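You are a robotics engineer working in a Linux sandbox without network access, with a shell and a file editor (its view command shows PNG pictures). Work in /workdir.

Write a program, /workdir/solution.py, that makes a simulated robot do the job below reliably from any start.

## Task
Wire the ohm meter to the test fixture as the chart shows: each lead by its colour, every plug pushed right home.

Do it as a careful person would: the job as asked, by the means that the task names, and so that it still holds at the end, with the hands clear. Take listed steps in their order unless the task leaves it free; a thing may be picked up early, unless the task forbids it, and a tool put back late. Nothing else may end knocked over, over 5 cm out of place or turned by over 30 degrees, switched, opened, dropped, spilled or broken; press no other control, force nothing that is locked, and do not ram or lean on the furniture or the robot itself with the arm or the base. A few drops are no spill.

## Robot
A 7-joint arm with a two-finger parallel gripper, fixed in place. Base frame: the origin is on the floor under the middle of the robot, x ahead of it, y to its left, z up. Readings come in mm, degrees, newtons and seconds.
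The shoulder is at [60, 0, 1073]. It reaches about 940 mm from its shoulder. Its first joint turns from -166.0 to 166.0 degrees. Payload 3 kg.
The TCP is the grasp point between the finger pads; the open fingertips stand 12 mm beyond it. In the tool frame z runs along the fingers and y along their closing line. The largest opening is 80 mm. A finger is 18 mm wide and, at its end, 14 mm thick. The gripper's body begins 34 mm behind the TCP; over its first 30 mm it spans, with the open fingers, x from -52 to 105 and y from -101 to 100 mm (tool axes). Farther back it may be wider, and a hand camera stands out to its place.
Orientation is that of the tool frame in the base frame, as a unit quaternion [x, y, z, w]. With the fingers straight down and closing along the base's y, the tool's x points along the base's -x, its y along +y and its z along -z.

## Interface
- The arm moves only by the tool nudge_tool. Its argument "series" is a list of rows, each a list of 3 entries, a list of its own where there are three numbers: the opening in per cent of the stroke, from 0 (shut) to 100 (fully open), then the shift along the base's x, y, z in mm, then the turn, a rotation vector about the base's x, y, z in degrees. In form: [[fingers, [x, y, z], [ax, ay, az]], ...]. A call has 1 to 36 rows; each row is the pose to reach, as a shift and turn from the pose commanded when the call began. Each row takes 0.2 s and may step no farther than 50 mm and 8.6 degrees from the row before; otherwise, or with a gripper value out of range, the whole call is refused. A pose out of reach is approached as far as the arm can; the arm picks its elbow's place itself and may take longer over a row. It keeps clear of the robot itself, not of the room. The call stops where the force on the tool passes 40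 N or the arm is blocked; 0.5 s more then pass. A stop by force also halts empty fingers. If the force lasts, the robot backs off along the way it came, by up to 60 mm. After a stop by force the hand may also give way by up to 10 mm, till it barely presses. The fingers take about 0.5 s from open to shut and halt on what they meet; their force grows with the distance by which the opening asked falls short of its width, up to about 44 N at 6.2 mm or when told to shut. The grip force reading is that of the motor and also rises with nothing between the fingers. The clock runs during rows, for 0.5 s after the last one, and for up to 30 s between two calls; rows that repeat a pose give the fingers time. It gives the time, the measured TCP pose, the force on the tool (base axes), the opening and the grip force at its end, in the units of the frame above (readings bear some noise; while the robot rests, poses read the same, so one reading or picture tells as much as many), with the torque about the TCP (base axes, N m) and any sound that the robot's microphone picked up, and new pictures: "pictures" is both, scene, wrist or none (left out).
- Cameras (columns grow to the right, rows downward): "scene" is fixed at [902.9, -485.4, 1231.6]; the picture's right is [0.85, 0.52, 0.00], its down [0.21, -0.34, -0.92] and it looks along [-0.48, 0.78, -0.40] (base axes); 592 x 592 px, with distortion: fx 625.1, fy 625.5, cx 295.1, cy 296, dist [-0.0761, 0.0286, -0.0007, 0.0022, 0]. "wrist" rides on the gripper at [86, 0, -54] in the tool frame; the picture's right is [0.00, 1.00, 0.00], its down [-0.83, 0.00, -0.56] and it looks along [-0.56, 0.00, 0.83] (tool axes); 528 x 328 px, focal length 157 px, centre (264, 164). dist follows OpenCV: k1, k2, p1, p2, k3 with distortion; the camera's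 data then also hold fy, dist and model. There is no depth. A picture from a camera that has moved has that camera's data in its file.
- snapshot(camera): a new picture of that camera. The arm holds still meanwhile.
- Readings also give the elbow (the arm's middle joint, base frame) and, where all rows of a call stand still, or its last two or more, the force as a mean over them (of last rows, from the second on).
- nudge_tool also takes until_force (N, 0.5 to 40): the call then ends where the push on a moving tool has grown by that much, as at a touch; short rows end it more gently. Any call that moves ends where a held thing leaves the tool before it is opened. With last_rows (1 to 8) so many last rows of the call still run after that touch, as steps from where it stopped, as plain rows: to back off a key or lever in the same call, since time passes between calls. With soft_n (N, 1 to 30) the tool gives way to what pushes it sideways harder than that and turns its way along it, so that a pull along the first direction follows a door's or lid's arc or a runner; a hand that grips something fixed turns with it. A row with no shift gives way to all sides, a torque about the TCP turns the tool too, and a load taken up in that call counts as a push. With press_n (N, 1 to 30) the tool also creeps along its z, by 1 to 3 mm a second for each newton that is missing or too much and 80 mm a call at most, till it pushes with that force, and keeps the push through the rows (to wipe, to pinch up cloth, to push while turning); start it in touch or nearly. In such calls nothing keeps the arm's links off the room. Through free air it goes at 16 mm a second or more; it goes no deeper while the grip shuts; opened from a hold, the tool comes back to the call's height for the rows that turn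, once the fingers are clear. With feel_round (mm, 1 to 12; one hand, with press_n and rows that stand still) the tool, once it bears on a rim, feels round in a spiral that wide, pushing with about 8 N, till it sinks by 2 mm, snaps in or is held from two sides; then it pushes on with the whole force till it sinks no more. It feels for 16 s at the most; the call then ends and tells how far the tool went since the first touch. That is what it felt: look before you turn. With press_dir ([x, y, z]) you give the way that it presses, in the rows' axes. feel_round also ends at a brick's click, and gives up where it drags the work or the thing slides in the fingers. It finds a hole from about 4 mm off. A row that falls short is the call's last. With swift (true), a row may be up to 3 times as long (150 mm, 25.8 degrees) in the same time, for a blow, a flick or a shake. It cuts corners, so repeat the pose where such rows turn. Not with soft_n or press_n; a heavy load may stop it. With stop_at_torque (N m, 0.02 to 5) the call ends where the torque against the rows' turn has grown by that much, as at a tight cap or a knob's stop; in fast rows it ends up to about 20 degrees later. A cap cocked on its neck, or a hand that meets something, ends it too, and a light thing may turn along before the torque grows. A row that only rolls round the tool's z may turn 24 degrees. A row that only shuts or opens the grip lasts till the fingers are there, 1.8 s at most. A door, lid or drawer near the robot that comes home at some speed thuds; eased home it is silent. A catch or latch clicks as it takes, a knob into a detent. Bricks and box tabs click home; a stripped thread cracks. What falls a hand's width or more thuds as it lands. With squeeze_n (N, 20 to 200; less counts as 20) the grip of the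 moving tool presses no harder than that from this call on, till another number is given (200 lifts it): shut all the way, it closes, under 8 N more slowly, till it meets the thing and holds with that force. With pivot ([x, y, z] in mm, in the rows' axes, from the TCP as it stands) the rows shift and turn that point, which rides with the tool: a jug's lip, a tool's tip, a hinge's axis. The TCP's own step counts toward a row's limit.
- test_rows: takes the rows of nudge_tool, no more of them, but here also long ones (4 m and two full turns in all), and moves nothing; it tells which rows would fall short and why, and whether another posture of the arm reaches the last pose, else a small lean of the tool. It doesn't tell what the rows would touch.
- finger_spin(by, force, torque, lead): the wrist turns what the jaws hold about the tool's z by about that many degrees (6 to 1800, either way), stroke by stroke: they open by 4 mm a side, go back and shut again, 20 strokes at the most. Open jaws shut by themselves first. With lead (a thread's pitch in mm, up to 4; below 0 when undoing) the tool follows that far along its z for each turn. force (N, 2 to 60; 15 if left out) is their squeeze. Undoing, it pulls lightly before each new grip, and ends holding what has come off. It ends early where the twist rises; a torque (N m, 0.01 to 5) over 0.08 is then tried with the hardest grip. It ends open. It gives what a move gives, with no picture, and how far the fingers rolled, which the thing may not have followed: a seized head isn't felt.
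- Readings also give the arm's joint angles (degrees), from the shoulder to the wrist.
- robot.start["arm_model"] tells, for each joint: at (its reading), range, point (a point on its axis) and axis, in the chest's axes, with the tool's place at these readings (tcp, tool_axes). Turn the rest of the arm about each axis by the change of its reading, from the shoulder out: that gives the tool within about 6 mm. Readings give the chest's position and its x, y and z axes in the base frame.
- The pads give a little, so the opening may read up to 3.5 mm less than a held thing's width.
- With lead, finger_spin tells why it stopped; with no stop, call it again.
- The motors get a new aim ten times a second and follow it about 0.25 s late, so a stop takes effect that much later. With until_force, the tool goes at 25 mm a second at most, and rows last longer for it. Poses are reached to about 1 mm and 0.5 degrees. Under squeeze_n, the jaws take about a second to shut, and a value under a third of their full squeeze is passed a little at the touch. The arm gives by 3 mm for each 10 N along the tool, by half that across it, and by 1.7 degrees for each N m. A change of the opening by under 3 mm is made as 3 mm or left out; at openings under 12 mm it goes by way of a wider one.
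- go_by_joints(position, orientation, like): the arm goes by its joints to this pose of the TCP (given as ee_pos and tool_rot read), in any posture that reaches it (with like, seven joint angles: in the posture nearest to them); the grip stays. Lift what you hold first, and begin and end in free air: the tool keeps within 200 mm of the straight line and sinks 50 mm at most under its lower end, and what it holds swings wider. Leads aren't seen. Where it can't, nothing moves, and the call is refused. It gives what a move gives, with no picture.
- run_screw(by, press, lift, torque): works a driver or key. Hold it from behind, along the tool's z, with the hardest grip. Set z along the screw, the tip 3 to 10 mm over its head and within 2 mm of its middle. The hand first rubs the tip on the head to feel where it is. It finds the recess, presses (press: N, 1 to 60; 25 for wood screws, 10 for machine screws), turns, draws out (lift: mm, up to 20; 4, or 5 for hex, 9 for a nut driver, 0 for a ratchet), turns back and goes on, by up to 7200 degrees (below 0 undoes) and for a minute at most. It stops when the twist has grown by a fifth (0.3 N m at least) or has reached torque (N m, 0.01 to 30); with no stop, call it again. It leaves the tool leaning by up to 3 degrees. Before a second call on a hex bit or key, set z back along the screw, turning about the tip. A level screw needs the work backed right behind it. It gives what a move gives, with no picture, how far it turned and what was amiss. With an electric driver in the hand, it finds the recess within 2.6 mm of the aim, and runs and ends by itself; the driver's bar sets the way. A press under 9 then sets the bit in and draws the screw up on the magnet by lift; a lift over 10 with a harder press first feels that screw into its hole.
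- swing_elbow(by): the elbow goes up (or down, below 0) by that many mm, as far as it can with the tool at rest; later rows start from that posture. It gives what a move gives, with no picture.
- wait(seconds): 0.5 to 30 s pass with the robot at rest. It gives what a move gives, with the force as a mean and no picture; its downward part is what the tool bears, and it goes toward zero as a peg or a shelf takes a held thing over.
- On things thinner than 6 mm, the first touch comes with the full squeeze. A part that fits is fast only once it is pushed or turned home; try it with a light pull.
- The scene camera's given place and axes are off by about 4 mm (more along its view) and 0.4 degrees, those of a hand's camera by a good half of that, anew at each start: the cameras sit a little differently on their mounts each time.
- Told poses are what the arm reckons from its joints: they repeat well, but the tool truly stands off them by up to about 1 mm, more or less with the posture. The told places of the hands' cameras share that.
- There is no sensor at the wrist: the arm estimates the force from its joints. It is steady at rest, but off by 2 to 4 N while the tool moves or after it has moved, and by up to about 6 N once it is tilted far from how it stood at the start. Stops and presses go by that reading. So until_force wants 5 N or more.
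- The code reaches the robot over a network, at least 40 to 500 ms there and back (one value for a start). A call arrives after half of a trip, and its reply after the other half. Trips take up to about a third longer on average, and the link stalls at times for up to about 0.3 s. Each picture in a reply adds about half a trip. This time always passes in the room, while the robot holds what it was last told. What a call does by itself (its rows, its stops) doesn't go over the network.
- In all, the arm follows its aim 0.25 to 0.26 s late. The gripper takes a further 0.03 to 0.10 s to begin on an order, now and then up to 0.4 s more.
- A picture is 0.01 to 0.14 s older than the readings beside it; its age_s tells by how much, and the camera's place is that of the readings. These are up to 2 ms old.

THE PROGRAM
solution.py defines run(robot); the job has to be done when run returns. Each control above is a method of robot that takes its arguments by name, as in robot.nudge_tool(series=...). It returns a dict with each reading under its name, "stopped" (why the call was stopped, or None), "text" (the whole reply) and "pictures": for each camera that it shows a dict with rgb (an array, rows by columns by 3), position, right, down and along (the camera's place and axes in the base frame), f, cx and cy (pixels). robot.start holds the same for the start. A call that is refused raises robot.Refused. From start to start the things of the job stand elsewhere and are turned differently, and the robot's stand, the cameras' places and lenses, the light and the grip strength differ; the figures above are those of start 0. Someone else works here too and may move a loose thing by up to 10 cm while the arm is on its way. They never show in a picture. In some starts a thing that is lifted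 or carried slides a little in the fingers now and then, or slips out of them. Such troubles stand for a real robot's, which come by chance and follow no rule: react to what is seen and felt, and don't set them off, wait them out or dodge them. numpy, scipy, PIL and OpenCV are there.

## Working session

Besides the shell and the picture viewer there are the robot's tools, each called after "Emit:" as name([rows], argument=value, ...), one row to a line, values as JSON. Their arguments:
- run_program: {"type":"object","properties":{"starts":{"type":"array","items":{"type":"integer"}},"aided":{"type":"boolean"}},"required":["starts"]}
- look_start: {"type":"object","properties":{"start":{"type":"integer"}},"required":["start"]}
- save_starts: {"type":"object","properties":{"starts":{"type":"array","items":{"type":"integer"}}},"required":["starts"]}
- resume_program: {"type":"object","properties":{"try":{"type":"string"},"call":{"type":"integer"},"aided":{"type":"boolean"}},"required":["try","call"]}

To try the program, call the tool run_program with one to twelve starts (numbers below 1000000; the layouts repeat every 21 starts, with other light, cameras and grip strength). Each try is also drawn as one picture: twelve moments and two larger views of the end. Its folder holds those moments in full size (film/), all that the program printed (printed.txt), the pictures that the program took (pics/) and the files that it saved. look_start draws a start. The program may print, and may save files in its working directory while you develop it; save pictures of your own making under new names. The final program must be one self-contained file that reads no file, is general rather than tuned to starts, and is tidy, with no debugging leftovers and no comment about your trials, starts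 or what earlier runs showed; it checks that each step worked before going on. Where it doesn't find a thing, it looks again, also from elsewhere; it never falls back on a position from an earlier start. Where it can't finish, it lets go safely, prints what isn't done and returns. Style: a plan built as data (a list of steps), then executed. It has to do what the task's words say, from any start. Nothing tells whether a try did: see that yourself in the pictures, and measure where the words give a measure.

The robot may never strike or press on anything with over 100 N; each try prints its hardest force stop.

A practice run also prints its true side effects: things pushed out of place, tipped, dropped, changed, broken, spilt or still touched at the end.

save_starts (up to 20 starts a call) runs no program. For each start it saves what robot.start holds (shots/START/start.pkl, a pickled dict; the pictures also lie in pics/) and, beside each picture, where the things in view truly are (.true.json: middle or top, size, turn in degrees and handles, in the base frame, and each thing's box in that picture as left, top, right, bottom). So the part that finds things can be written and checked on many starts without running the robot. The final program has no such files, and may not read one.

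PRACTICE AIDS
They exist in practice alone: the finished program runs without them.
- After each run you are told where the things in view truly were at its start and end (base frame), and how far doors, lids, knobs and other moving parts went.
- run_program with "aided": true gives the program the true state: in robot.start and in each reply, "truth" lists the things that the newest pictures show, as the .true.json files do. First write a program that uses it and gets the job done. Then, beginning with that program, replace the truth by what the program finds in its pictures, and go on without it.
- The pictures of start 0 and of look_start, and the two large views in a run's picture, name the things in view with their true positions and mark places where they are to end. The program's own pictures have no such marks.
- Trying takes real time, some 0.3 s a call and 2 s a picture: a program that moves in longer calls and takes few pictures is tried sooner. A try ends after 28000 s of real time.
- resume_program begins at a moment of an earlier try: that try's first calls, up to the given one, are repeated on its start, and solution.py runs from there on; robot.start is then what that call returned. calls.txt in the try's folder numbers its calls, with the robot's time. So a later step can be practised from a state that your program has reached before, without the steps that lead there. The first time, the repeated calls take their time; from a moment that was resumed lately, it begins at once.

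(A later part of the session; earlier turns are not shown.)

```bash
cd /workdir && cat src/h_pick.py
```

```text
# ---------------------------------------------------------------- taking leads off the table

class Picker(Scout):
    def __init__(self, robot):
        super().__init__(robot)
        self.laid, self.failed = [], []
        self.held, self.least_width, self.rest = None, 0.0, None

    def open_sockets(self, colour):
        return [socket for socket in self.wiring[colour] if socket not in self.bench.seated]

    # ---- finding plugs

    def untried(self, plug, lean, within):
        return all(grip.lean != lean or np.linalg.norm(plug.middle - grip.plug.middle) > within for grip in self.failed)

    def plugs_in(self, colour, views, lean=LEAN):
        """(plug, view) for the lying plugs of a colour, each from the view that is nearest to it."""
        found = sorted(((plug, view) for view in views if view for plug in self.bench.find_plugs(colour, view)),
                       key=lambda f: np.linalg.norm(f[0].middle - f[1].place))
        kept = []
        for plug, view in found:
            if all(np.linalg.norm(plug.middle - other.middle) > 11 for other, _ in kept):
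                kept.append((plug, view))
        likeliest = sorted(kept, key=lambda f: f[0].misfit)[:len(self.open_sockets(colour))]
        return [(plug, view) for plug, view in likeliest if self.untried(plug, lean, 11)]

    def search(self, colour):
        """Looks where the lead's free end was laid, then along the whole table."""
        if self.laid and self.laid[-1].colour == colour and len(self.open_sockets(colour)) == 1:
            found = self.plugs_in(colour, [self.table_view(self.bench.right_of(self.laid[-1].middle))])
            if found:
                return found
        return self.plugs_in(colour, self.scan())

    # ---- taking hold

    def best_grip(self, plug, view, kinds, near=None):
        """The grip of these kinds with most room for the hand and the fingers, or None."""
        grips = []
        for kind in kinds:
            grip = Grip(plug, self.bench.level, *kind)
            room = self.bench.clearance(grip.hand()).min()
            if room > (5 if grip.lean else 1.5):
                grip.clutter = self.bench.clutter(view, grip.footprint())
                grip.cost = (0.25 * abs(wrap(2 * grip.skew)) + 0.05 * grip.roll ** 2 + 2.5 * max(0, 8 - room)
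                             + 0.4 * grip.clutter + (6 if near and near.kind != grip.kind else 0))
                if grip.clutter < (120 if not grip.lean else 35 if near else 70):
                    grips.append(grip)
        reachable = []
        for grip in sorted(grips, key=lambda g: g.cost)[:8]:
            for cost, joints in self.postures(grip.place, grip.tool)[:3]:
                if self.gaps(joints[None], wrist_only=True)[0] > 5:
                    grip.posture, grip.cost = joints, grip.cost + 0.3 * cost
                    reachable.append(grip)
                    break
            if len(reachable) == 3:
                break
        return min(reachable, key=lambda g: g.cost, default=None)

    def look_down_on(self, grip):
        self.arm.set_fingers(max(grip.opening, FINGERS_AJAR))
        if not self.go(grip.place + HOVER * UP, grip.tool, near=grip.posture):
            raise Trouble(f"there is no way to the {grip.plug.colour} lead")
        return self.bench.prepare(self.arm.look())

    def hover(self, grip, kinds):
        """Brings the fingers over a plug and looks at it from there. Gives the grip as it then seems best."""
        colour = grip.plug.colour
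        for may_change in (True, True, False):
            old, view = grip, self.look_down_on(grip)
            plugs = self.bench.find_plugs(colour, view, old.plug.middle, 110)
            if not plugs:
                raise Trouble(f"the {colour} plug is not where it was")
            plug = min(plugs, key=lambda p: np.linalg.norm(p.middle - old.plug.middle))
            note("close", uv(self, plug), plug.misfit, "moved", np.linalg.norm(plug.middle - old.plug.middle))  # dbg
            grip = self.best_grip(plug, view, kinds if may_change else [old.kind], old)
            if grip is None:
                raise Trouble(f"there is no room to take the {colour} plug")
            turned = Rotation.from_matrix(grip.tool @ old.tool.T).magnitude()
            if np.linalg.norm(grip.place - old.place) < 25 and turned < 0.4:
                return grip
        raise Trouble(f"the {colour} plug keeps moving")

    def pinch(self, grip, widths):
        """Comes down till the fingertips touch the table, shuts them on a thing of these widths and lifts it."""
        arm, colour = self.arm, grip.plug.colour
        arm.opening = grip.opening
        if arm.line(grip.place + 45 * UP, grip.tool) or arm.line(grip.place + 15 * UP, grip.tool, step=10):
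            raise Trouble(f"the way down to the {colour} lead is blocked")
        touched = arm.line(grip.place - 5 * UP, grip.tool, step=1.6, until_force=6)
        note("take", grip.kind, "clutter", grip.clutter, "high", arm.place[2] - grip.place[2])  # dbg
        if not touched or arm.place[2] - grip.place[2] > (2.8 if grip.lean else 8):
            raise Trouble(f"the fingers did not come down round the {colour} lead")
        arm.line(arm.place + 0.7 * UP)
        rise = (grip.opening - 15) / 2 * np.sin(np.radians(abs(grip.roll)))
        if rise > 0.5:  # rolled fingers rise off the table as they shut
            arm.set_fingers(15)
            arm.line(arm.place - rise * UP)
        arm.set_fingers(0)
        note("width", arm.width)  # dbg
        if not widths[0] < arm.width < widths[1]:
            arm.set_fingers(grip.opening)
            raise Trouble(f"the fingers did not get the {colour} lead squarely")
        self.hold(grip.hold(arm.place, arm.tool, self.bench.level), 0.7 * widths[0])
        self.rest = grip
        arm.line(arm.place + HOVER * UP, step=15, pictures="wrist" if grip.lean else "none")
        self.check_hold()

    def hold(self, plug, least_width=6.5):
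        self.held, self.least_width = plug, least_width
        self.carried = np.zeros((0, 3)) if plug is None else np.array([plug.tip])

    def check_hold(self):
        if self.arm.width < self.least_width:
            colour = self.held.colour
            self.hold(None)
            raise Upset(f"the {colour} lead slipped out of the fingers")

    def look_at_hold(self):
        """Sees from the newest picture how far the plug has slid in a leaning grip."""
        self.check_hold()
        view, usual = View(self.arm.reply, self.arm.mount), usual_hold(self.held.colour)
        slide = barrel_end(view, usual.moved(view.tool, view.tcp))
        note("slide", slide, in_hand(self))  # dbg
        if slide is None or slide > 7:
            raise Trouble(f"the {usual.colour} plug sits badly in the fingers")
        self.hold(usual.moved(np.eye(3), slide * usual.axis))
        return slide

    def take_plug(self, found, kinds):
        """Takes the easiest of the plugs found. False where none has room for these kinds of grip."""
        grips = list(filter(None, (self.best_grip(plug, view, kinds) for plug, view in found)))
        note("found", [(uv(self, p), round(p.misfit, 2)) for p, _ in found], [(g.kind, round(g.cost)) for g in grips])  # dbg
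        if grips:
            self.failed.append(min(grips, key=lambda grip: grip.cost))
            grip = self.hover(self.failed[-1], kinds)
            self.pinch(grip, (9.3, 11.8) if grip.lean else (7, 22))
        return bool(grips)

    def cord_grip(self, stretches, dislike):
        """The best grip on the few stretches of cord that are disliked least, or None."""
        stretches = sorted((s for s in stretches if self.untried(s[0], 0, 30)), key=lambda s: dislike(s[0]))
        grips = filter(None, (self.best_grip(stretch, view, CORD_GRIPS) for stretch, view in stretches[:24]))
        return min(grips, key=lambda grip: grip.cost + 0.3 * dislike(grip.plug), default=None)

    def take_cord(self, colour):
        """Takes a lead by its cord, near a plug if it can."""
        bench, seen = self.bench, [(view, *self.bench.find_cords(colour, view)) for view in self.views]
        lumps = np.vstack([s[2] for s in seen] + [bench.middle + 1000 * UP])

        def dislike(stretch):
            return abs(np.linalg.norm(lumps - stretch.middle, axis=1).min() - 70) + 3 * max(0, 70 - bench.from_boxes(stretch.middle))

        first = self.cord_grip([(stretch, view) for view, stretches, _ in seen for stretch in stretches], dislike)
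        if first is None:
            raise Trouble(f"the {colour} lead can't be taken anywhere")
        view = self.look_down_on(first)
        close = [(s, view) for s in bench.find_cords(colour, view)[0] if np.linalg.norm(s.middle - first.plug.middle) < 40]
        grip = self.cord_grip(close, lambda stretch: np.linalg.norm(stretch.middle - first.plug.middle))
        self.failed.append(grip or first)
        note("cord", uv(self, first.plug), grip and grip.kind)  # dbg
        if not (grip and self.go(grip.place + HOVER * UP, grip.tool, near=grip.posture)):
            raise Trouble(f"there is no room to take the {colour} cord")
        self.pinch(grip, (1, 9))

    def let_go(self):
        self.arm.set_fingers(FINGERS_AJAR)
        self.hold(None)
        self.arm.line(self.arm.place + HOVER * UP, step=15)

    def lay_down(self):
        """Lays what the hand holds on its resting place."""
        arm, place, tool = self.arm, self.rest.place, self.rest.tool
        if not (self.rest.posture is not None and self.go(place + HOVER * UP, tool, near=self.rest.posture)
                or self.go(place + HOVER * UP, tool)):
            raise Trouble(f"there is no way to lay the {self.held.colour} lead down")
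        arm.line(place + 30 * UP, tool, step=15)
        arm.line(place + 1.5 * UP, tool, step=3, until_force=8)

    # ---- laying a lead out

    def hanging(self, place, height):
        """A tool pose at height that is easy for the arm and lets the held lead hang over a place."""
        out = at_height(place - SHOULDER, 0)
        lean = np.clip(0.1 * (np.linalg.norm(out) - 450) + 0.045 * (height - 300), -20, 42)
        beside = OVERHANG * np.sign(self.held.axis[0]) * unit(out)
        return at_height(place - beside, self.bench.level + height), tool_axes(heading_of(out), lean)

    def hoist(self, pull):
        """Lifts the held lead straight up till it hangs free, pulling with about so many newtons at the most."""
        arm, start, foot = self.arm, self.arm.place, within_easy_reach(self.arm.place)
        easy = np.radians([heading_of(foot - SHOULDER), 20, 0, 110, 0, 40, 0])
        caught = "force" in (arm.line(at_height(start, self.bench.level + 270), step=12, until_force=pull) or "")
        if not caught:
            if not self.go(*self.hanging(foot, 270), near=easy):
                raise Trouble(f"there is no way to lift the {self.held.colour} lead")
            caught = arm.line(*self.hanging(foot, HANG), step=12, until_force=pull)
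        self.check_hold()
        if caught:
            note("snag", arm.place[2] - self.bench.level, str(caught)[:60])  # dbg
            arm.line(at_height(arm.place, start[2]))
            raise Trouble(f"the {self.held.colour} lead is caught")

    def landings(self, colour, sockets):
        """(cost, plug, socket) for ways in which a lead's free plug could lie, within reach of one of the sockets."""
        bench, options = self.bench, []
        free_of = bench.distance_to_leads(self.views, [c for c in COLOURS if c != colour])
        middles = np.array([bench.spot(right, front, BARREL_RADIUS) for right in range(-440, 441, 20) for front in range(110, 271, 16)])
        tried = sum(np.clip(45 - 0.3 * np.linalg.norm(middles - plug.middle, axis=1), 0, None)
                    for plug in self.laid if plug.colour == colour)
        for heading in bench.heading + np.array([60, 75, 90, 105, 120, -60, -75, -90, -105, -120]):
            axis = towards(heading)
            ends, hand = middles - LANE * axis, Grip(Plug(colour, np.zeros(3), axis), -BARREL_RADIUS, LEAN).hand()[::2]
            near_leads = np.clip(60 - free_of(middles[:, None] + np.outer(np.arange(-60, 46, 15), axis)), 0, None)
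            cost = (tried + 0.03 * (near_leads ** 2).mean(1) + 0.15 * abs(wrap(2 * (heading - bench.heading - 90)))
                    + 1.2 * np.clip(45 - bench.clearance(middles[:, None] + hand).min(1), 0, None)
                    + 1.5 * np.clip(70 - bench.inside_edge(middles + 30 * axis), 0, None)
                    + 1.5 * np.clip(40 - bench.inside_edge(ends), 0, None)
                    + 1.5 * np.clip((75 if sockets else 115) - bench.from_boxes(ends), 0, None)
                    + 0.008 * np.linalg.norm(middles - self.arm.place, axis=1)
                    + sum(np.linalg.norm(p - within_easy_reach(p), axis=1) for p in (middles + 40 * axis, ends)))
            for socket in sockets or [None]:
                total = cost
                if socket:
                    way = at_height(bench.socket(socket), middles[0, 2]) - middles
                    total = cost + 2 * np.clip(np.linalg.norm(way, axis=1) - 350, 0, None) + 0.15 * np.clip(260 + way @ axis, 0, None)
                options += [(total[i], Plug(colour, middles[i], axis), socket) for i in np.argsort(total)[:3]]
        return sorted(options, key=lambda option: option[0])

    def lay_out(self, sockets, pull):
        """Lifts a lead clear of all others by the end in the hand, and lays its other end on open table.

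        That end is set on its pin and tipped over along a lane. Gives the one of the sockets that the held end
        then reaches best.
        """
        arm, bench, colour = self.arm, self.bench, self.held.colour
        for cost, plug, socket in self.landings(colour, sockets):
            grip = Grip(plug, bench.level, LEAN)
            if any(self.gaps(joints[None], wrist_only=True)[0] > 5 for _, joints in self.postures(grip.place, grip.tool)[:2]):
                break
        note("landing", uv(self, plug), "f%.0f" % (-(plug.middle - bench.middle) @ towards(bench.heading)), socket, cost)  # dbg
        self.hoist(pull)
        self.laid.append(plug)
        self.failed, start, end = [], plug.middle + 40 * plug.axis, plug.middle - LANE * plug.axis
        self.rest = Grip(Plug(colour, end, -plug.axis), bench.level, LEAN if sockets else 0)
        stopped = (arm.line(*self.hanging(start, HANG), step=14) or arm.stay(8)
                   or arm.line(*self.hanging(start, LEAD_LENGTH + 55), step=12)
                   or arm.line(*self.hanging(end, 250), step=14))
        self.check_hold()
        if stopped:
            raise Upset(f"the {colour} lead could not be laid out: {stopped}")
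        return socket


def within_easy_reach(places):
    """The nearest places over which a lead can be raised and lowered without a change of posture."""
    out = (places - SHOULDER) * [1, 1, 0]
    reach = np.linalg.norm(out, axis=-1, keepdims=True)
    return places + out * (np.clip(reach, 375, 745) / reach - 1)
```

```bash
cd /workdir && cat src/i_job.py
```

```text
# ---------------------------------------------------------------- plugging in

# The pin's way (right, back) round a socket, just over the top, that pushes cords off it.
SWEEP = [(0, -4), (0, 12), (0, 25), (8, 18), (10, 0), (8, -18), (0, -28), (-8, -18), (-10, 0), (-8, 18), (0, 25), (0, 0)]
# Where the pin is set down (ahead, aside) to find the socket's mouth: right on it, then at places to slide in from.
PROBES = [(0, 0), (10, 0), (-7, 0), (10, 1.5), (10, -1.5), (16, 0)]
PULLS = (8, 13, 20)  # newtons with which a caught lead is lifted, try after try
ARCHES = (400, 330, 280)  # heights to which a cord is lifted over a row of plugs, try after try
HOME = 1.35  # a plug that looks higher than this over its seat is not home, unless it was heard to snap in


class Job(Picker):
    def __init__(self, robot):
        super().__init__(robot)
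        self.checked, self.snapped, self.in_doubt = {}, set(), False

    def pose_over(self, socket, swing, height, held=None):
        """The tool pose that holds the plug upright with its tip at height over a socket."""
        held = held or self.held
        lean = np.degrees(np.arctan2(held.axis[0], held.axis[2]))
        tool = tool_axes(self.bench.boxes[socket[0]].heading + 90 + swing, lean)
        return self.bench.socket(socket) + height * UP - tool @ held.tip, tool

    def winding(self, goal, place, anchor):
        """How far the hand would swing across the cord, which runs to anchor, on its way to a posture."""
        s = np.linspace(0, 1, 30)[:, None]
        places = self.arm.place + s * (place - self.arm.place)
        tools = self.arm.kinematics.forward(self.arm.joints + s * (goal - self.arm.joints))[1]
        side, cord = np.cross(tools[:, :, 1], UP), anchor - places
        angle = np.arctan2(side[:, 1], side[:, 0]) - np.arctan2(cord[:, 1], cord[:, 0])
        angle = np.degrees(np.unwrap(np.concatenate([[0], angle])))
        return max(0.0, abs(angle).max() - 160)

    def approaches(self, socket, held, anchor=None):
        """(swing, posture) for the ways in which the hand can stand at a socket, the best first."""
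        options = []
        for swing in (0, 6, -6, 12, -12, 18, -18, 24, -24, 36, -36):
            seat, tool = self.pose_over(socket, swing, -PIN_LENGTH, held)
            room = self.bench.clearance(seat + HAND @ tool.T).min()
            for cost, joints in self.postures(seat, tool)[:3] if room > 0.5 and len(options) < 7 else ():
                wound = 0 if anchor is None else self.winding(joints, seat, anchor)
                options.append((cost + 0.6 * abs(swing) + 0.3 * wound + 4 * max(0, 6 - room), swing, joints))
        return [option[1:] for option in sorted(options, key=lambda option: option[0])]

    def lay_cord(self, first, second, joints, top):
        """Lifts the cord that runs to the socket first over the row, and lowers it behind the sockets.

        Where the cord is caught and begins to pull, the hand backs off and leaves it at that.
        """
        arm, start, end = self.arm, self.bench.socket(first), self.bench.socket(second)
        way = np.array([start + share * (end - start) + behind * towards(self.bench.heading) + height * UP
                        for share, behind, height in ((0.3, -70, 150), (0.25, -50, top), (0.15, 70, top - 10),
                                                      (0.55, 70, 0.65 * top), (1.0, 60, 160))])
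        goals = arm.kinematics.follow(np.tile(joints, (len(way), 1)), way)
        places, tools = arm.kinematics.forward(goals)[:2]
        if not arm.travel(places[0], tools[0], goals[:1], self.gaps):
            return
        for place, tool in zip(places[1:], tools[1:]):
            back = unit(arm.place - place)
            stopped = arm.line(place, tool, step=10, until_force=7)
            note("lay", not stopped, *([stopped[:60], np.linalg.norm(arm.place - place), arm.force] if stopped else []))  # dbg
            self.check_hold()
            if stopped:
                arm.line(arm.place + 30 * back, step=10)
                break

    def carry_to(self, socket, anchor, first=None, top=0):
        """Brings the held plug over a socket; first is where the lead's other end is plugged in. Gives the hand's swing."""
        for swing, joints in self.approaches(socket, self.held, anchor):
            note("carry", socket, swing, "wound", self.winding(joints, self.bench.socket(socket), anchor))  # dbg
            if first:
                self.lay_cord(first, socket, joints, top)
            if self.go(*self.pose_over(socket, swing, STAGE), near=joints):
                return swing
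        raise Trouble(f"there is no way to the {socket[0]}'s socket")

    def sweep(self, socket, swing):
        arm, axes = self.arm, self.bench.boxes[socket[0]].axes
        place, tool = self.pose_over(socket, swing, 0)
        path = [place + axes @ [*p, 1.5] for p in SWEEP]
        stopped = (arm.line(path[0], tool, step=4, until_force=7)
                   or arm.nudge([(p, tool) for p in path[1:]], until_force=7))
        note("sweep", bool(stopped), (arm.place - place) @ axes)  # dbg
        arm.line(at_height(arm.place, place[2] + 8), step=4)
        arm.line(place + 8 * UP, tool, step=8)

    def enter(self, socket, swing):
        """Brings the pin into the socket's mouth. False where something lies on the socket.

        A plug that is askew in the fingers has its pin off its place. Slid lightly over the socket, the pin
        drops in, and the rest of the way sets the plug straight.
        """
        arm, (place, tool) = self.arm, self.pose_over(socket, swing, 0)
        for ahead, aside in PROBES:
            middle, offset = place + aside * tool[:, 1], ahead * unit(at_height(tool[:, 2], 0))
            if not arm.line(middle + offset + 5 * UP, tool, step=6, until_force=8):
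                arm.line(middle + offset - 10 * UP, tool, step=1.5, until_force=6)
            touch = arm.place[2]
            if touch > place[2] + 2.5:
                note("enter high", ahead, touch - place[2])  # dbg
                if not ahead:
                    return False
            elif ahead:
                shares = np.concatenate([np.linspace(1, -0.12, 28), [-0.06, 0, 0]])
                arm.nudge([(at_height(middle + s * offset, touch), tool) for s in shares], press_n=4, press_dir=[0, 0, -1])
            if place[2] - 5.8 < arm.place[2] < place[2] - 1:
                arm.stay(5, press_n=10, press_dir=[0, 0, -1])
            note("enter", ahead, aside, place[2] - touch, (arm.place - place) @ self.bench.boxes[socket[0]].axes)  # dbg
            self.check_hold()
            if arm.place[2] <= place[2] - 5.8:
                return True
            arm.line(at_height(arm.place, place[2] + 6), step=4)
        raise Upset(f"the {self.held.colour} plug's pin did not find the socket")

    def regrip(self, socket, swing):
        """Leaves the plug to stand in the socket's mouth, and takes it anew as it should sit in the fingers."""
        arm, usual = self.arm, usual_hold(self.held.colour)
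        arm.stay(4, press_n=12, press_dir=[0, 0, -1])
        arm.set_fingers(17)
        arm.line(*self.pose_over(socket, swing, -7.5, usual), step=2)
        arm.set_fingers(0)
        note("regrip", arm.width)  # dbg
        self.hold(usual)
        self.check_hold()

    def push(self, socket, swing):
        """Pushes the plug down. Gives whether it snapped in."""
        arm, seat = self.arm, self.pose_over(socket, swing, -PIN_LENGTH)[0]
        arm.line(at_height(arm.place, seat[2] - 11), step=1.2, until_force=24)
        note("push", arm.place[2] - seat[2], arm.force[2], "SNAP" if "snap" in arm.heard else "no snap")  # dbg
        arm.relax()
        return arm.count("snap") > 0

    def release(self, socket):
        """Lets go of a plug that has snapped in, and backs away from it."""
        arm = self.arm
        self.bench.seated[socket] = self.held.colour
        self.snapped.add(socket)
        arm.set_fingers(21)
        self.hold(None)
        arm.line(arm.place - 60 * arm.tool[:, 2], step=10)
        arm.line(arm.place + 70 * UP, step=15)

    def pull_out(self, socket, swing):
        arm, (place, tool) = self.arm, self.pose_over(socket, swing, 0)
        arm.line(at_height(arm.place, place[2] + 5), step=3)
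        self.check_hold()
        self.listen(pops=int(socket in self.snapped))
        self.bench.seated.pop(socket, None)
        self.snapped.discard(socket)
        arm.line(at_height(arm.place, place[2] + 45), step=12, pictures="wrist")

    def set_in(self, socket, swing):
        """Plugs the held plug in from above its socket; where a cord gets under it, sweeps and tries again."""
        self.arm.line(*self.pose_over(socket, swing, 40), step=15, pictures="wrist")
        for attempt in range(3):
            slide = self.look_at_hold()
            self.arm.count("snap")
            if attempt:
                self.sweep(socket, swing)
            if self.enter(socket, swing):
                if attempt or abs(slide) > 4:
                    self.regrip(socket, swing)
                if self.push(socket, swing):
                    return self.release(socket)
            self.pull_out(socket, swing)
        raise Trouble(f"the {self.held.colour} plug did not go home in the {socket[0]}")

    def unplug(self, socket, height=0.0):
        """Goes to a plug that stands at height over its seat, takes it and pulls it out. Gives the hand's swing."""
        arm, held = self.arm, usual_hold(self.bench.seated[socket])
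        for swing, joints in self.approaches(socket, held):
            place, tool = self.pose_over(socket, swing, height - PIN_LENGTH, held)
            if self.go(place - 60 * tool[:, 2] + 70 * UP, tool, near=joints):
                arm.opening = 21
                if any(arm.line(place - back * tool[:, 2], tool, step=8, until_force=12) for back in (60, 0)):
                    raise Trouble(f"the way to the {held.colour} plug in the {socket[0]} is blocked")
                arm.set_fingers(0)
                self.hold(held)
                self.check_hold()
                in_front = self.bench.spot(self.bench.right_of(place), 160, BARREL_RADIUS)
                self.rest = Grip(Plug(held.colour, in_front, -self.bench.inward), self.bench.level, LEAN)
                self.pull_out(socket, swing)
                return swing
        raise Trouble(f"there is no way to the {held.colour} plug in the {socket[0]}")

    def plug_first_end(self, colour, pull):
        socket = self.lay_out(self.wiring[colour], pull)
        self.set_in(socket, self.carry_to(socket, self.laid[-1].middle))

    def connect(self, colour, effort):
        """Takes a plug of a lead off the table and puts it into one of its sockets."""
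        free = self.open_sockets(colour)
        if not self.take_plug(self.search(colour), LEANING_GRIPS):
            raise Buried(f"no {colour} plug lies so that it can be taken")
        self.look_at_hold()
        if len(free) == 2:
            self.plug_first_end(colour, PULLS[effort % 3])
        else:
            first = next(socket for socket in self.wiring[colour] if socket not in free)
            self.set_in(free[0], self.carry_to(free[0], self.bench.socket(first), first, ARCHES[effort % 3]))
        self.failed = []

    def free_lead(self, colour, effort):
        """Takes a lead wherever it can be taken, also by an end that is plugged in, and lays it out anew."""
        plugged = [socket for socket in self.wiring[colour] if socket in self.bench.seated]
        if plugged:
            self.unplug(plugged[0])
            self.arm.line(self.arm.place + 90 * UP, step=15)
            self.plug_first_end(colour, PULLS[effort % 3])
        else:
            if not self.take_plug(self.plugs_in(colour, self.views, 0), UPRIGHT_GRIPS):
                self.take_cord(colour)
            self.lay_out([], PULLS[effort % 3])
            self.lay_down()
            self.let_go()

    def recover(self, trouble):
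        """Backs off and ends with an empty hand; what it held is laid on the table."""
        note("TROUBLE", trouble)  # dbg
        arm = self.arm
        self.in_doubt |= isinstance(trouble, Upset)
        if self.held is not None and arm.width > self.least_width:
            if self.bench.from_boxes(arm.place) < 50:
                arm.line(arm.place + 25 * UP, step=4)
                arm.line(arm.place + HOVER * UP, step=15)
            try:
                self.lay_down()
            except Trouble as other:
                print(other)
        self.let_go()

    def listen(self, pops=0):
        """Trusts no plug any more if more than so many were heard to come out."""
        if self.arm.count("pop") > pops:
            self.snapped, self.in_doubt = set(), True

    def take_stock(self):
        """After a mishap, or the sound of a plug coming out, looks anew at the instruments and the plugs in them."""
        self.listen()
        if self.in_doubt:
            self.checked, self.in_doubt = {}, False
            for name in self.bench.boxes:
                self.measure_again(name)
                self.look_along(name)

    def look_along(self, name):
        """Sees from the front which plugs stand in an instrument. Gives their heights over their seats."""
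        box, heights = self.bench.boxes[name], {}
        wanted = {socket: colour for colour in COLOURS for socket in self.wiring[colour] if socket[0] == name}
        for right in (0, 60, -60):
            place, tool = camera_pose(box.middle + box.axes @ [right, -150, 20], box.heading + 90, 84)
            if not self.go(place + 80 * UP, tool):
                continue
            self.arm.line(place, tool, step=15, pictures="wrist")
            view = self.bench.prepare(View(self.arm.reply, self.arm.mount))
            for socket, colour in wanted.items():
                height = standing_height(view, self.bench.socket(socket), colour)
                note("H", socket[0][0] + str(socket[1]), height, true_height(self, socket))  # dbg
                if height is not None:
                    heights[socket] = 0.0 if socket in self.snapped else min(height, heights.get(socket, height))
            self.arm.line(place + 80 * UP, tool, step=15)
            if all(heights.get(socket, np.inf) <= HOME for socket in wanted if socket in self.bench.seated):
                break
        heights.update({socket: 0.0 for socket in wanted if socket in self.snapped})  # cords may hide it
        for socket, colour in wanted.items():
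            self.bench.seated.pop(socket, None)
            if socket in heights:
                self.bench.seated[socket] = colour
        return heights

    # ---- the steps of the plan

    def wire(self, colour, may_wait=False):
        """Plugs in both ends of a lead. One that lies buried may wait till the others are off the table."""
        self.failed, buried, failures = [], False, 0
        for _ in range(12):
            try:
                self.take_stock()
                if not self.open_sockets(colour) or self.arm.reply["time"] > PATIENCE:
                    return
                note("==", colour, SPY.calls); save_state(self)  # dbg
                self.checked = {}
                (self.free_lead if buried else self.connect)(colour, failures // 2)
                buried = False
            except Trouble as trouble:
                failures += 1
                buried = isinstance(trouble, Buried)
                if not buried:
                    self.recover(trouble)
                elif may_wait and len(self.open_sockets(colour)) == 2:
                    return

    def wire_if_free(self, colour):
        self.wire(colour, may_wait=True)

    def check(self, name):
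        self.take_stock()
        if name not in self.checked:
            note("== check", name); save_state(self)  # dbg
            self.checked[name] = self.look_along(name)

    def mend(self, name):
        """Brings home the plugs that the check found standing too high in an instrument."""
        for socket, height in list(self.checked.get(name, {}).items()):
            if height > HOME and self.arm.reply["time"] < PATIENCE:
                self.checked = {}
                self.set_in(socket, self.unplug(socket, height))

    def plan(self):
        """The leads that lie farthest from the instruments come first: that makes room for the others.

        The later rounds do nothing unless a lead had to wait or a check found fault.
        """
        def room(colour):
            return max([self.bench.from_boxes(plug.middle) for plug, _ in self.plugs_in(colour, self.views)], default=0)

        leads, boxes = sorted(COLOURS, key=room, reverse=True), list(self.bench.boxes)
        later_round = ([(self.wire, colour) for colour in leads]
                       + [(action, name) for name in boxes for action in (self.check, self.mend)])
        return [(self.wire_if_free, colour) for colour in leads] + 3 * later_round + [(self.check, name) for name in boxes]

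    def withdraw(self):
        """Takes the empty hand up and away from the instruments."""
        if self.held is not None:
            self.recover("the work was broken off")
        if not (self.bench and self.look_at(self.bench.spot(0, 20, 50), 280, self.bench.heading, (35, 45, 25))):
            self.arm.line(self.arm.place + HOVER * UP, step=15)

    def not_done(self):
        if not self.wiring:
            return ["no lead is wired"]
        return [f"the {colour} plug is not home in the {socket[0]}" for colour in COLOURS for socket in self.wiring[colour]
                if self.checked.get(socket[0], {}).get(socket, np.inf) > HOME]


def run(robot):
    job = Job(robot)
    try:
        job.survey()
        job.read_wiring()
        for action, subject in job.plan():
            try:
                action(subject)
            except Trouble as trouble:
                job.recover(trouble)
    except (Trouble, robot.Refused) as trouble:
        print("Stopped:", trouble)
    try:
        job.withdraw()
    except (Trouble, robot.Refused) as trouble:
        print("The hand could not be taken away:", trouble)
    left = job.not_done()
    print("Not done: " + "; ".join(left) if left else "All ten plugs are home.")
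```

```bash
cd /workdir && cat src/f_look.py src/g_grip.py src/d_bench.py
```

```text
# ---------------------------------------------------------------- looking

class Scout:
    """Takes the arm round the bench and finds out where things are."""

    def __init__(self, robot):
        self.arm = Arm(robot)
        self.bench = None
        self.floor = robot.start["chest position"][2] - SHOULDER_HEIGHT
        self.sightings, self.views, self.wiring = [], [], {}
        self.carried = np.zeros((0, 3))

    def gaps(self, joints, wrist_only=False):
        """For each posture, how far the wrist, the hand and what it carries keep from everything."""
        tcp, tool, points, _ = self.arm.kinematics.forward(joints)
        shape = np.vstack([HAND, finger_points(self.arm.opening), self.carried])[:0 if wrist_only else None]
        places = np.concatenate([tcp[:, None] + shape @ tool.transpose(0, 2, 1), points[:, 5:6]], 1)
        radius = np.append(np.zeros(len(shape)), WRIST_RADIUS)
        if self.bench is None:
            return (places[..., 2] - radius).min(1) - self.floor - 150
        return (np.minimum(self.bench.clearance(places), places[..., 2] - self.bench.level - 12) - radius).min(1)

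    def postures(self, place, tool):
        return self.arm.kinematics.postures(place, tool, self.arm.joints, self.floor)

    def go(self, place, tool, near=None):
        """Travels to a pose, in a posture like near if that is given. False if there is no way."""
        if near is None:
            goals = [joints for _, joints in self.postures(place, tool)[:3]]
        else:
            goals, miss = self.arm.kinematics.solve(place, tool, [near])
            goals = goals[miss < 1]
        return self.arm.travel(place, tool, [q for q in goals if self.gaps(q[None])[0] > 3], self.gaps)

    def look_at(self, target, distance, heading, pitches):
        """A view of target from the first of these pitches that the arm can take, or None."""
        for pitch in pitches:
            back = UP * np.cos(np.radians(pitch)) - towards(heading) * np.sin(np.radians(pitch))
            if self.go(*camera_pose(target + distance * back, heading, pitch)):
                return self.arm.look()
        return None

    def find_boxes(self):
        aim = where_the_colours_are(self.arm.robot.start["pictures"]["scene"], self.floor + 30)
        azimuth, boxes = 0.0 if aim is None else heading_of(aim - SHOULDER), {}
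        for swing, reach in ((0, 620), (15, 520), (-20, 700), (45, 600), (-45, 600), (90, 600), (-90, 600)):
            target = at_height(SHOULDER + reach * towards(azimuth + swing), self.floor + BOX_HEIGHT)
            view = self.look_at(target, 350, azimuth + swing, (34, 44))
            boxes = {**(find_rows(view, self.floor + BOX_HEIGHT) if view else {}), **boxes}
            if len(boxes) == 2:
                return boxes
        raise Trouble("the meter and the fixture were not both found")

    def sight(self, view, name):
        """The sockets of a box that a view shows clearly, as sightings."""
        found = [(view, name, i, centre_of_disc(view, socket))
                 for i, socket in enumerate(self.bench.boxes[name].sockets()) if (name, i) not in self.bench.seated]
        return [sighting for sighting in found if sighting[3] is not None]

    def measure(self, view, names):
        """Adds a view to the fit of the boxes' places and the camera's mount. Gives the sockets seen of each."""
        counts = []
        for name in names:
            seen = self.sight(view, name)
            if len(seen) < 3 and name in (rows := find_rows(view, self.bench.boxes[name].middle[2])):
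                self.bench.boxes[name] = rows[name]
                seen = self.sight(view, name)
            self.sightings += seen
            counts.append(len(seen))
        if self.sightings:
            self.arm.mount = adjust(self.bench.boxes, self.sightings)
            view.remount(self.arm.mount)
        return counts

    def survey(self):
        """Finds the instruments and the table's edge."""
        self.arm.set_fingers(FINGERS_AJAR)
        self.bench = bench = Bench(self.find_boxes())
        for name in bench.boxes:
            for distance, pitches in ((170, (12, 24, 36)), (165, (58, 50))):
                view = self.look_at(bench.boxes[name].middle, distance, bench.heading, pitches)
                counts = view and self.measure(view, [name])
                note("survey", name, counts, bench.boxes[name].middle, bench.boxes[name].heading)  # dbg
            if sum(s[1] == name for s in self.sightings) < 4:
                raise Trouble(f"the {name}'s sockets could not be measured")
        views = list({id(s[0]): s[0] for s in self.sightings}.values())
        self.arm.mount = adjust(bench.boxes, self.sightings, -fingers_middle(views[::-1]))
        for view in views:
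            view.remount(self.arm.mount)
        note("mount", self.arm.mount[:3], np.degrees(self.arm.mount[3:]) * 10)  # dbg
        if not bench.find_edge(self.scan()):
            raise Trouble("the table's edge was not found")

    def read_wiring(self):
        """Finds, for each lead's colour, its socket on the meter and its socket on the fixture."""
        bench = self.bench
        tops = {name: next(s[0] for s in self.sightings if s[1] == name) for name in bench.boxes}
        on_meter = socket_colours(bench.prepare(tops["meter"]), bench.boxes["meter"])
        labels = socket_labels(tops["fixture"], bench.boxes["fixture"])
        for right, distance in ((0, 260), (110, 240), (-110, 240), (50, 215), (0, 320)):
            view = self.look_at(bench.spot(right, -190, BOX_HEIGHT + 110), distance, bench.heading, (70, 64, 76))
            on_fixture = view and read_chart(bench.prepare(view), bench, labels)
            if on_fixture:
                self.wiring = {c: [("meter", on_meter[c]), ("fixture", on_fixture[c])] for c in COLOURS}
                return
        raise Trouble("the chart could not be read")

    def measure_again(self, name):
        """Looks whether an instrument still stands where it was, and follows it if not."""
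        for _ in range(2):
            box = self.bench.boxes[name]
            view = self.look_at(box.middle, 220, box.heading + 90, (24, 34))
            found = view and find_again(view, box, name == "fixture")
            note("again", name, found and np.linalg.norm(found.sockets() - box.sockets(), axis=1).max())  # dbg
            if not found or np.linalg.norm(found.sockets() - box.sockets(), axis=1).max() < 2.5:
                return
            self.bench.boxes[name] = found

    def table_view(self, right):
        view = self.look_at(self.bench.spot(right, 120), 250, self.bench.heading, (20, 30, 42))
        return view and self.bench.prepare(view)

    def scan(self):
        """Looks along the whole table."""
        order = (-280, 0, 280) if self.bench.right_of(self.arm.place) < 0 else (280, 0, -280)
        self.views = list(filter(None, (self.table_view(right) for right in order)))
        if not self.views:
            raise Trouble("the table can't be looked at")
        return self.views


# ---------------------------------------------------------------- grips

class Grip:
    """A way to take a lying plug. The fingers lean toward its pin; skew turns them off its line, roll about it."""

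    def __init__(self, plug, level, lean, skew=0.0, roll=0.0):
        self.plug, self.lean, self.skew, self.roll = plug, lean, skew, roll
        self.ahead = towards(plug.heading + skew)
        self.tool = turn(self.ahead, roll) @ tool_axes(plug.heading + skew + 180, -lean)
        slant = np.radians(skew)
        self.opening = 8 + 2 * BARREL_RADIUS / abs(np.cos(slant)) + 22 * abs(np.tan(slant))
        height = -(finger_points(self.opening) @ self.tool.T)[:, 2].min()
        pinch = plug.middle - (4 * plug.axis + 2 * self.ahead if lean else 0)
        self.place = at_height(pinch, level + height) - self.across * (height - BARREL_RADIUS) * np.tan(np.radians(roll))
        self.cost, self.clutter, self.posture = 0.0, 0.0, None

    @property
    def across(self):
        return np.cross(UP, self.ahead)

    @property
    def kind(self):
        return self.lean, self.skew, self.roll

    def hold(self, place, tool, level):
        """Where the plug is in the tool's axes once the fingers, at this pose, have shut and lined it up."""
        axis = self.ahead * np.sign(self.ahead @ self.plug.axis)
        middle = at_height(place + axis * ((self.plug.middle - place) @ axis), level + BARREL_RADIUS)
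        return Plug(self.plug.colour, (middle - place) @ tool * [1, 0, 1], axis @ tool)

    def hand(self):
        return self.place + np.vstack([HAND, finger_points(self.opening)]) @ self.tool.T

    def footprint(self):
        """The places beside the plug that the fingers come down on and sweep as they shut."""
        reach = self.opening / 2 + FINGER_THICKNESS + 1
        local = corners(np.arange(-9, 10.1, 1.5), np.arange(-reach, reach + 0.1, 1.5), (0,))
        places = at_height(self.place, self.plug.middle[2] - 2) + local @ np.array([self.ahead, self.across, UP])
        return places[abs((places - self.plug.middle) @ np.cross(UP, self.plug.axis)) > BARREL_RADIUS + 3.5]


# (lean, skew, roll): leaning grips let the plug be set in, upright ones only serve to lay its lead out.
LEANING_GRIPS = [(LEAN, skew, 0) for skew in (0, 7, -7, 14, -14, 20, -20)]
UPRIGHT_GRIPS = [(0, flip + skew, roll) for flip in (0, 180) for skew in (0, 12, -12, 24, -24, 36, -36)
                 for roll in (0, 7, -7, 12, -12, 16, -16)]

CORD_GRIPS = [(0, flip + skew, roll) for flip in (0, 180) for skew in (0, 18, -18) for roll in (0, 7, -7)]


def usual_hold(colour):
    """Where a plug is, in the tool's axes, in a leaning grip."""
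    grip = Grip(Plug(colour, BARREL_RADIUS * UP, towards(0.0)), 0.0, LEAN)
    return grip.hold(grip.place + 0.7 * UP, grip.tool, 0.0)


# ---------------------------------------------------------------- the bench

def hand_points():
    """Points on the hand's body, on the block and the camera at its sides, and on the wrist."""
    body = [(side * x, y, z) for z, x in ((-34, 19), (-48, 23), (-64, 26), (-84, 30), (-104, 32))
            for side in (-1, 0, 1) for y in np.linspace(-102, 102, 21)]
    camera = [(x, y, z) for x, z in ((97, -46), (75, -60), (110, -67), (89, -81), (60, -86)) for y in (-14, 0, 14)]
    wrist = [(*(52 * towards(a)[:2]), z) for a in np.arange(0, 360, 45.0) for z in (-110, -150, -200)]
    return np.vstack([body, corners((-52, -38), (-14, 0, 14), (-44, -64, -84)), camera, wrist])


def finger_points(opening):
    sides = [corners((-9, 9), side * (opening / 2 + np.array(ys)), (z,))
             for side in (-1, 1) for z, ys in ((12, (0, 14)), (-6, (0, 15)), (-25, (8, 26)))]
    return np.vstack(sides)


HAND = hand_points()


class Bench:
    """What is known of the table and the instruments on it."""

    def __init__(self, boxes):
        self.boxes, self.seated = boxes, {}
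        self.grey, self.edge, self.inward = None, None, None

    @property
    def level(self):
        return float(np.mean([box.middle[2] for box in self.boxes.values()])) - BOX_HEIGHT - 1

    @property
    def heading(self):
        """From the front of the bench toward its back."""
        return self.boxes["meter"].heading + 90 if self.inward is None else heading_of(self.inward)

    @property
    def middle(self):
        return np.mean([box.middle for box in self.boxes.values()], 0)

    def spot(self, right, front, up=0.0):
        """A place told from the middle between the two rows of sockets, at the table's level."""
        return (at_height(self.middle, self.level + up)
                + right * towards(self.heading - 90) - front * towards(self.heading))

    def right_of(self, place):
        return float((place - self.middle) @ towards(self.heading - 90))

    def socket(self, name):
        return self.boxes[name[0]].sockets()[name[1]]

    def inside_edge(self, places):
        return (places - self.edge) @ self.inward

    def from_boxes(self, places):
        return np.minimum.reduce([box.distance(places) for box in self.boxes.values()])

    def clearance(self, places, plug_height=42.0):
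        """The distance from places to the boxes, the plugs that stand in them and the room behind the boxes."""
        gaps = [self.from_boxes(places)]
        for name in self.seated:
            offset = places - self.socket(name)
            gaps.append(np.hypot(np.linalg.norm(offset[..., :2], axis=-1),
                                 np.maximum(offset[..., 2] - plug_height, 0)) - BARREL_RADIUS)
        local = (places - self.boxes["fixture"].middle) @ self.boxes["fixture"].axes
        gaps.append(np.maximum.reduce([abs(local[..., 0]) - 60, 35 - local[..., 1], local[..., 2] - 24]))
        offset = places - self.spot(0, -BOX_BACK)
        gaps.append(np.maximum(-offset @ towards(self.heading), abs(offset @ towards(self.heading - 90)) - 300))
        return np.minimum.reduce(gaps)

    def prepare(self, view):
        """Gives a view its colour maps and the mask of what isn't hidden by the hand or the instruments."""
        hidden = np.zeros(view.open.shape, bool)
        for name, box in self.boxes.items():
            tops = [self.socket(s) + UP * 45 for s in self.seated if s[0] == name]
            outline = np.vstack([box.corners(1.5)] + tops)
            if ((outline - view.place) @ view.axes[:, 2]).max() > 10:
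                hidden |= view.hull(clipped(outline, view), 1)
        view.usable = (view.open > 0) & ~hidden
        view.table = view.usable.astype(np.float32)
        places = Sheet(self.spot(0, 110), self.heading - 90, 450, 70, 0.15).places().reshape(-1, 3)
        places = places[view.read(view.table, places) > 0.99]
        if len(places) > 60:
            self.grey = np.median(view.read(view.rgb, places), 0)
        view.tints = tints_of(view, self.grey)
        view.busy = np.clip(np.maximum.reduce(list(view.tints.values())) * 2 - 0.5, 0, 1) * view.table
        return view

    def find_edge(self, views):
        """The table's front edge: the first long straight step in brightness ahead of the instruments."""
        best = 0.0
        for heading in self.boxes["meter"].heading + np.arange(-20, 20.1, 0.5):
            sheet = Sheet(self.spot(0, 290), heading, 400, 190, 0.5)
            places, steps = sheet.places()[:, ::4], []
            for view in views:
                bright = np.log(view.read(view.rgb, places).mean(-1) + 0.05)
                shown = view.read(view.table, places) > 0.99
                steps.append(np.where(shown[4:] & shown[:-4], bright[4:] - bright[:-4], np.nan))
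            steps = np.hstack(steps)
            steps[np.isfinite(steps).mean(1) < 0.3] = 0
            profile = ndimage.gaussian_filter1d(abs(np.nanmedian(steps, 1)), 1)
            if profile.max() > best:
                best, peaks = profile.max(), profile == ndimage.maximum_filter1d(profile, 5)
                row = np.nonzero(peaks & (profile > 0.5 * best))[0].max() + 2
                edge = sheet.place([sheet.middle[0], row]), sheet.left
        if best < 0.04:
            return False
        self.edge, self.inward = edge
        return True

    def cover(self, view, colour, places):
        return view.read(view.tints[colour] * view.table, places)

    def clutter(self, view, places):
        """How many square mm of a grid of places, 1.5 mm apart, have a lead on them."""
        return 2.25 * float(view.read(view.busy, places).sum())

    def distance_to_leads(self, views, colours):
        """A function that tells how far places on the table are from the leads of these colours."""
        sheet = Sheet(self.spot(0, 170, CORD_RADIUS), self.heading - 90, 540, 220, 0.5)
        places = sheet.places()
        away = [np.linalg.norm(places - view.place, axis=-1) + 1e4 * (view.read(view.table, places) < 0.99) for view in views]
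        cover = [np.maximum.reduce([self.cover(view, colour, places) for colour in colours]) for view in views]
        taken = (np.choose(np.argmin(away, 0), cover) > 0.4) & (self.inside_edge(places) > 8) & (self.from_boxes(places) > 25)
        taken[0, 0] = True
        distance = ndimage.distance_transform_edt(~taken).astype(np.float32) / sheet.scale
        return lambda points: read_at(distance, sheet.pixel(points))

    def find_plugs(self, colour, view, centre=None, reach=260):
        """The plugs of a colour that lie on the table within reach of centre, or of the camera's foot."""
        centre = view.place if centre is None else centre
        sheet = Sheet(at_height(centre, self.level + BARREL_RADIUS), 0, reach, reach)
        places, plugs = sheet.places(), []
        on_table = (self.inside_edge(places) > -12) & (self.from_boxes(places) > 2)
        cover = self.cover(view, colour, places) * on_table * (np.linalg.norm(places - centre, axis=-1) < 1.4 * reach)
        for guess in barrel_shapes(colour, cover.astype(np.float32), sheet)[:4]:
            plug = fit_lying_plug(guess, [view], 0.3)
            if (plug.misfit < MISFITS.get(colour, 0.085) and self.inside_edge(plug.middle) > 0
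                    and self.from_boxes(plug.middle) > BARREL_RADIUS and self.like_a_barrel(plug, view)
                    and all(np.linalg.norm(plug.middle - other.middle) > 11 for other in plugs)):
                plugs.append(plug)
        return sorted(plugs, key=lambda plug: plug.misfit)

    def find_cords(self, colour, view):
        """Straight stretches of a cord on the table, each told like a plug, and the lumps of its colour."""
        sheet = Sheet(at_height(view.place, self.level + CORD_RADIUS), 0, 300, 300)
        places, headings = sheet.places(), np.arange(0, 180, 7.5)
        cover = (self.cover(view, colour, places) * (self.inside_edge(places) > 0)).astype(np.float32)
        thin, thick = cv2.GaussianBlur(cover, (0, 0), 1.5), cv2.GaussianBlur(cover, (0, 0), 4)
        spots = places[(thin == ndimage.maximum_filter(thin, 11)) & (thin > 0.35) & (thick < 0.45)
                       & (self.inside_edge(places) > 12) & (self.from_boxes(places) > 25)]
        lumps = places[(thick == ndimage.maximum_filter(thick, 15)) & (thick > 0.6) & (self.from_boxes(places) > 4)]
        if len(spots) == 0:
            return [], lumps
        rays = towards(headings)[:, None] * np.arange(-14, 15, 2)[:, None]
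        along = read_at(cover, sheet.pixel(spots[:, None, None] + rays)).mean(-1)
        return [Plug(colour, spot, towards(headings[a.argmax()])) for spot, a in zip(spots, along) if a.max() > 0.4], lumps

    def like_a_barrel(self, plug, view):
        """Whether a plug has its colour all over, and table at its sides. Shade between two cords can look black."""
        frame, tint = np.array([plug.axis, np.cross(UP, plug.axis), UP]), view.tints[plug.colour]
        core = plug.middle + corners(np.arange(-12, 13, 2), np.linspace(-3.6, 3.6, 5), (0,)) @ frame
        sides = plug.middle + corners((-8, 0, 8), (-12, 12), (0,)) @ frame
        return (view.read(tint, core).mean() > (0.84 if plug.colour == "black" else 0.5)
                and view.read(view.table, sides).mean() > 0.45 and view.read(tint, sides).mean() < 0.4)


def clipped(places, view):
    """Points that span the part of the convex body places which lies ahead of the camera."""
    depth = (places - view.place) @ view.axes[:, 2] - 10
    cuts = [places[a] + (places[b] - places[a]) * depth[a] / (depth[a] - depth[b])
            for a in np.nonzero(depth > 0)[0] for b in np.nonzero(depth <= 0)[0]]
    return np.vstack([places[depth > 0]] + cuts)
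```

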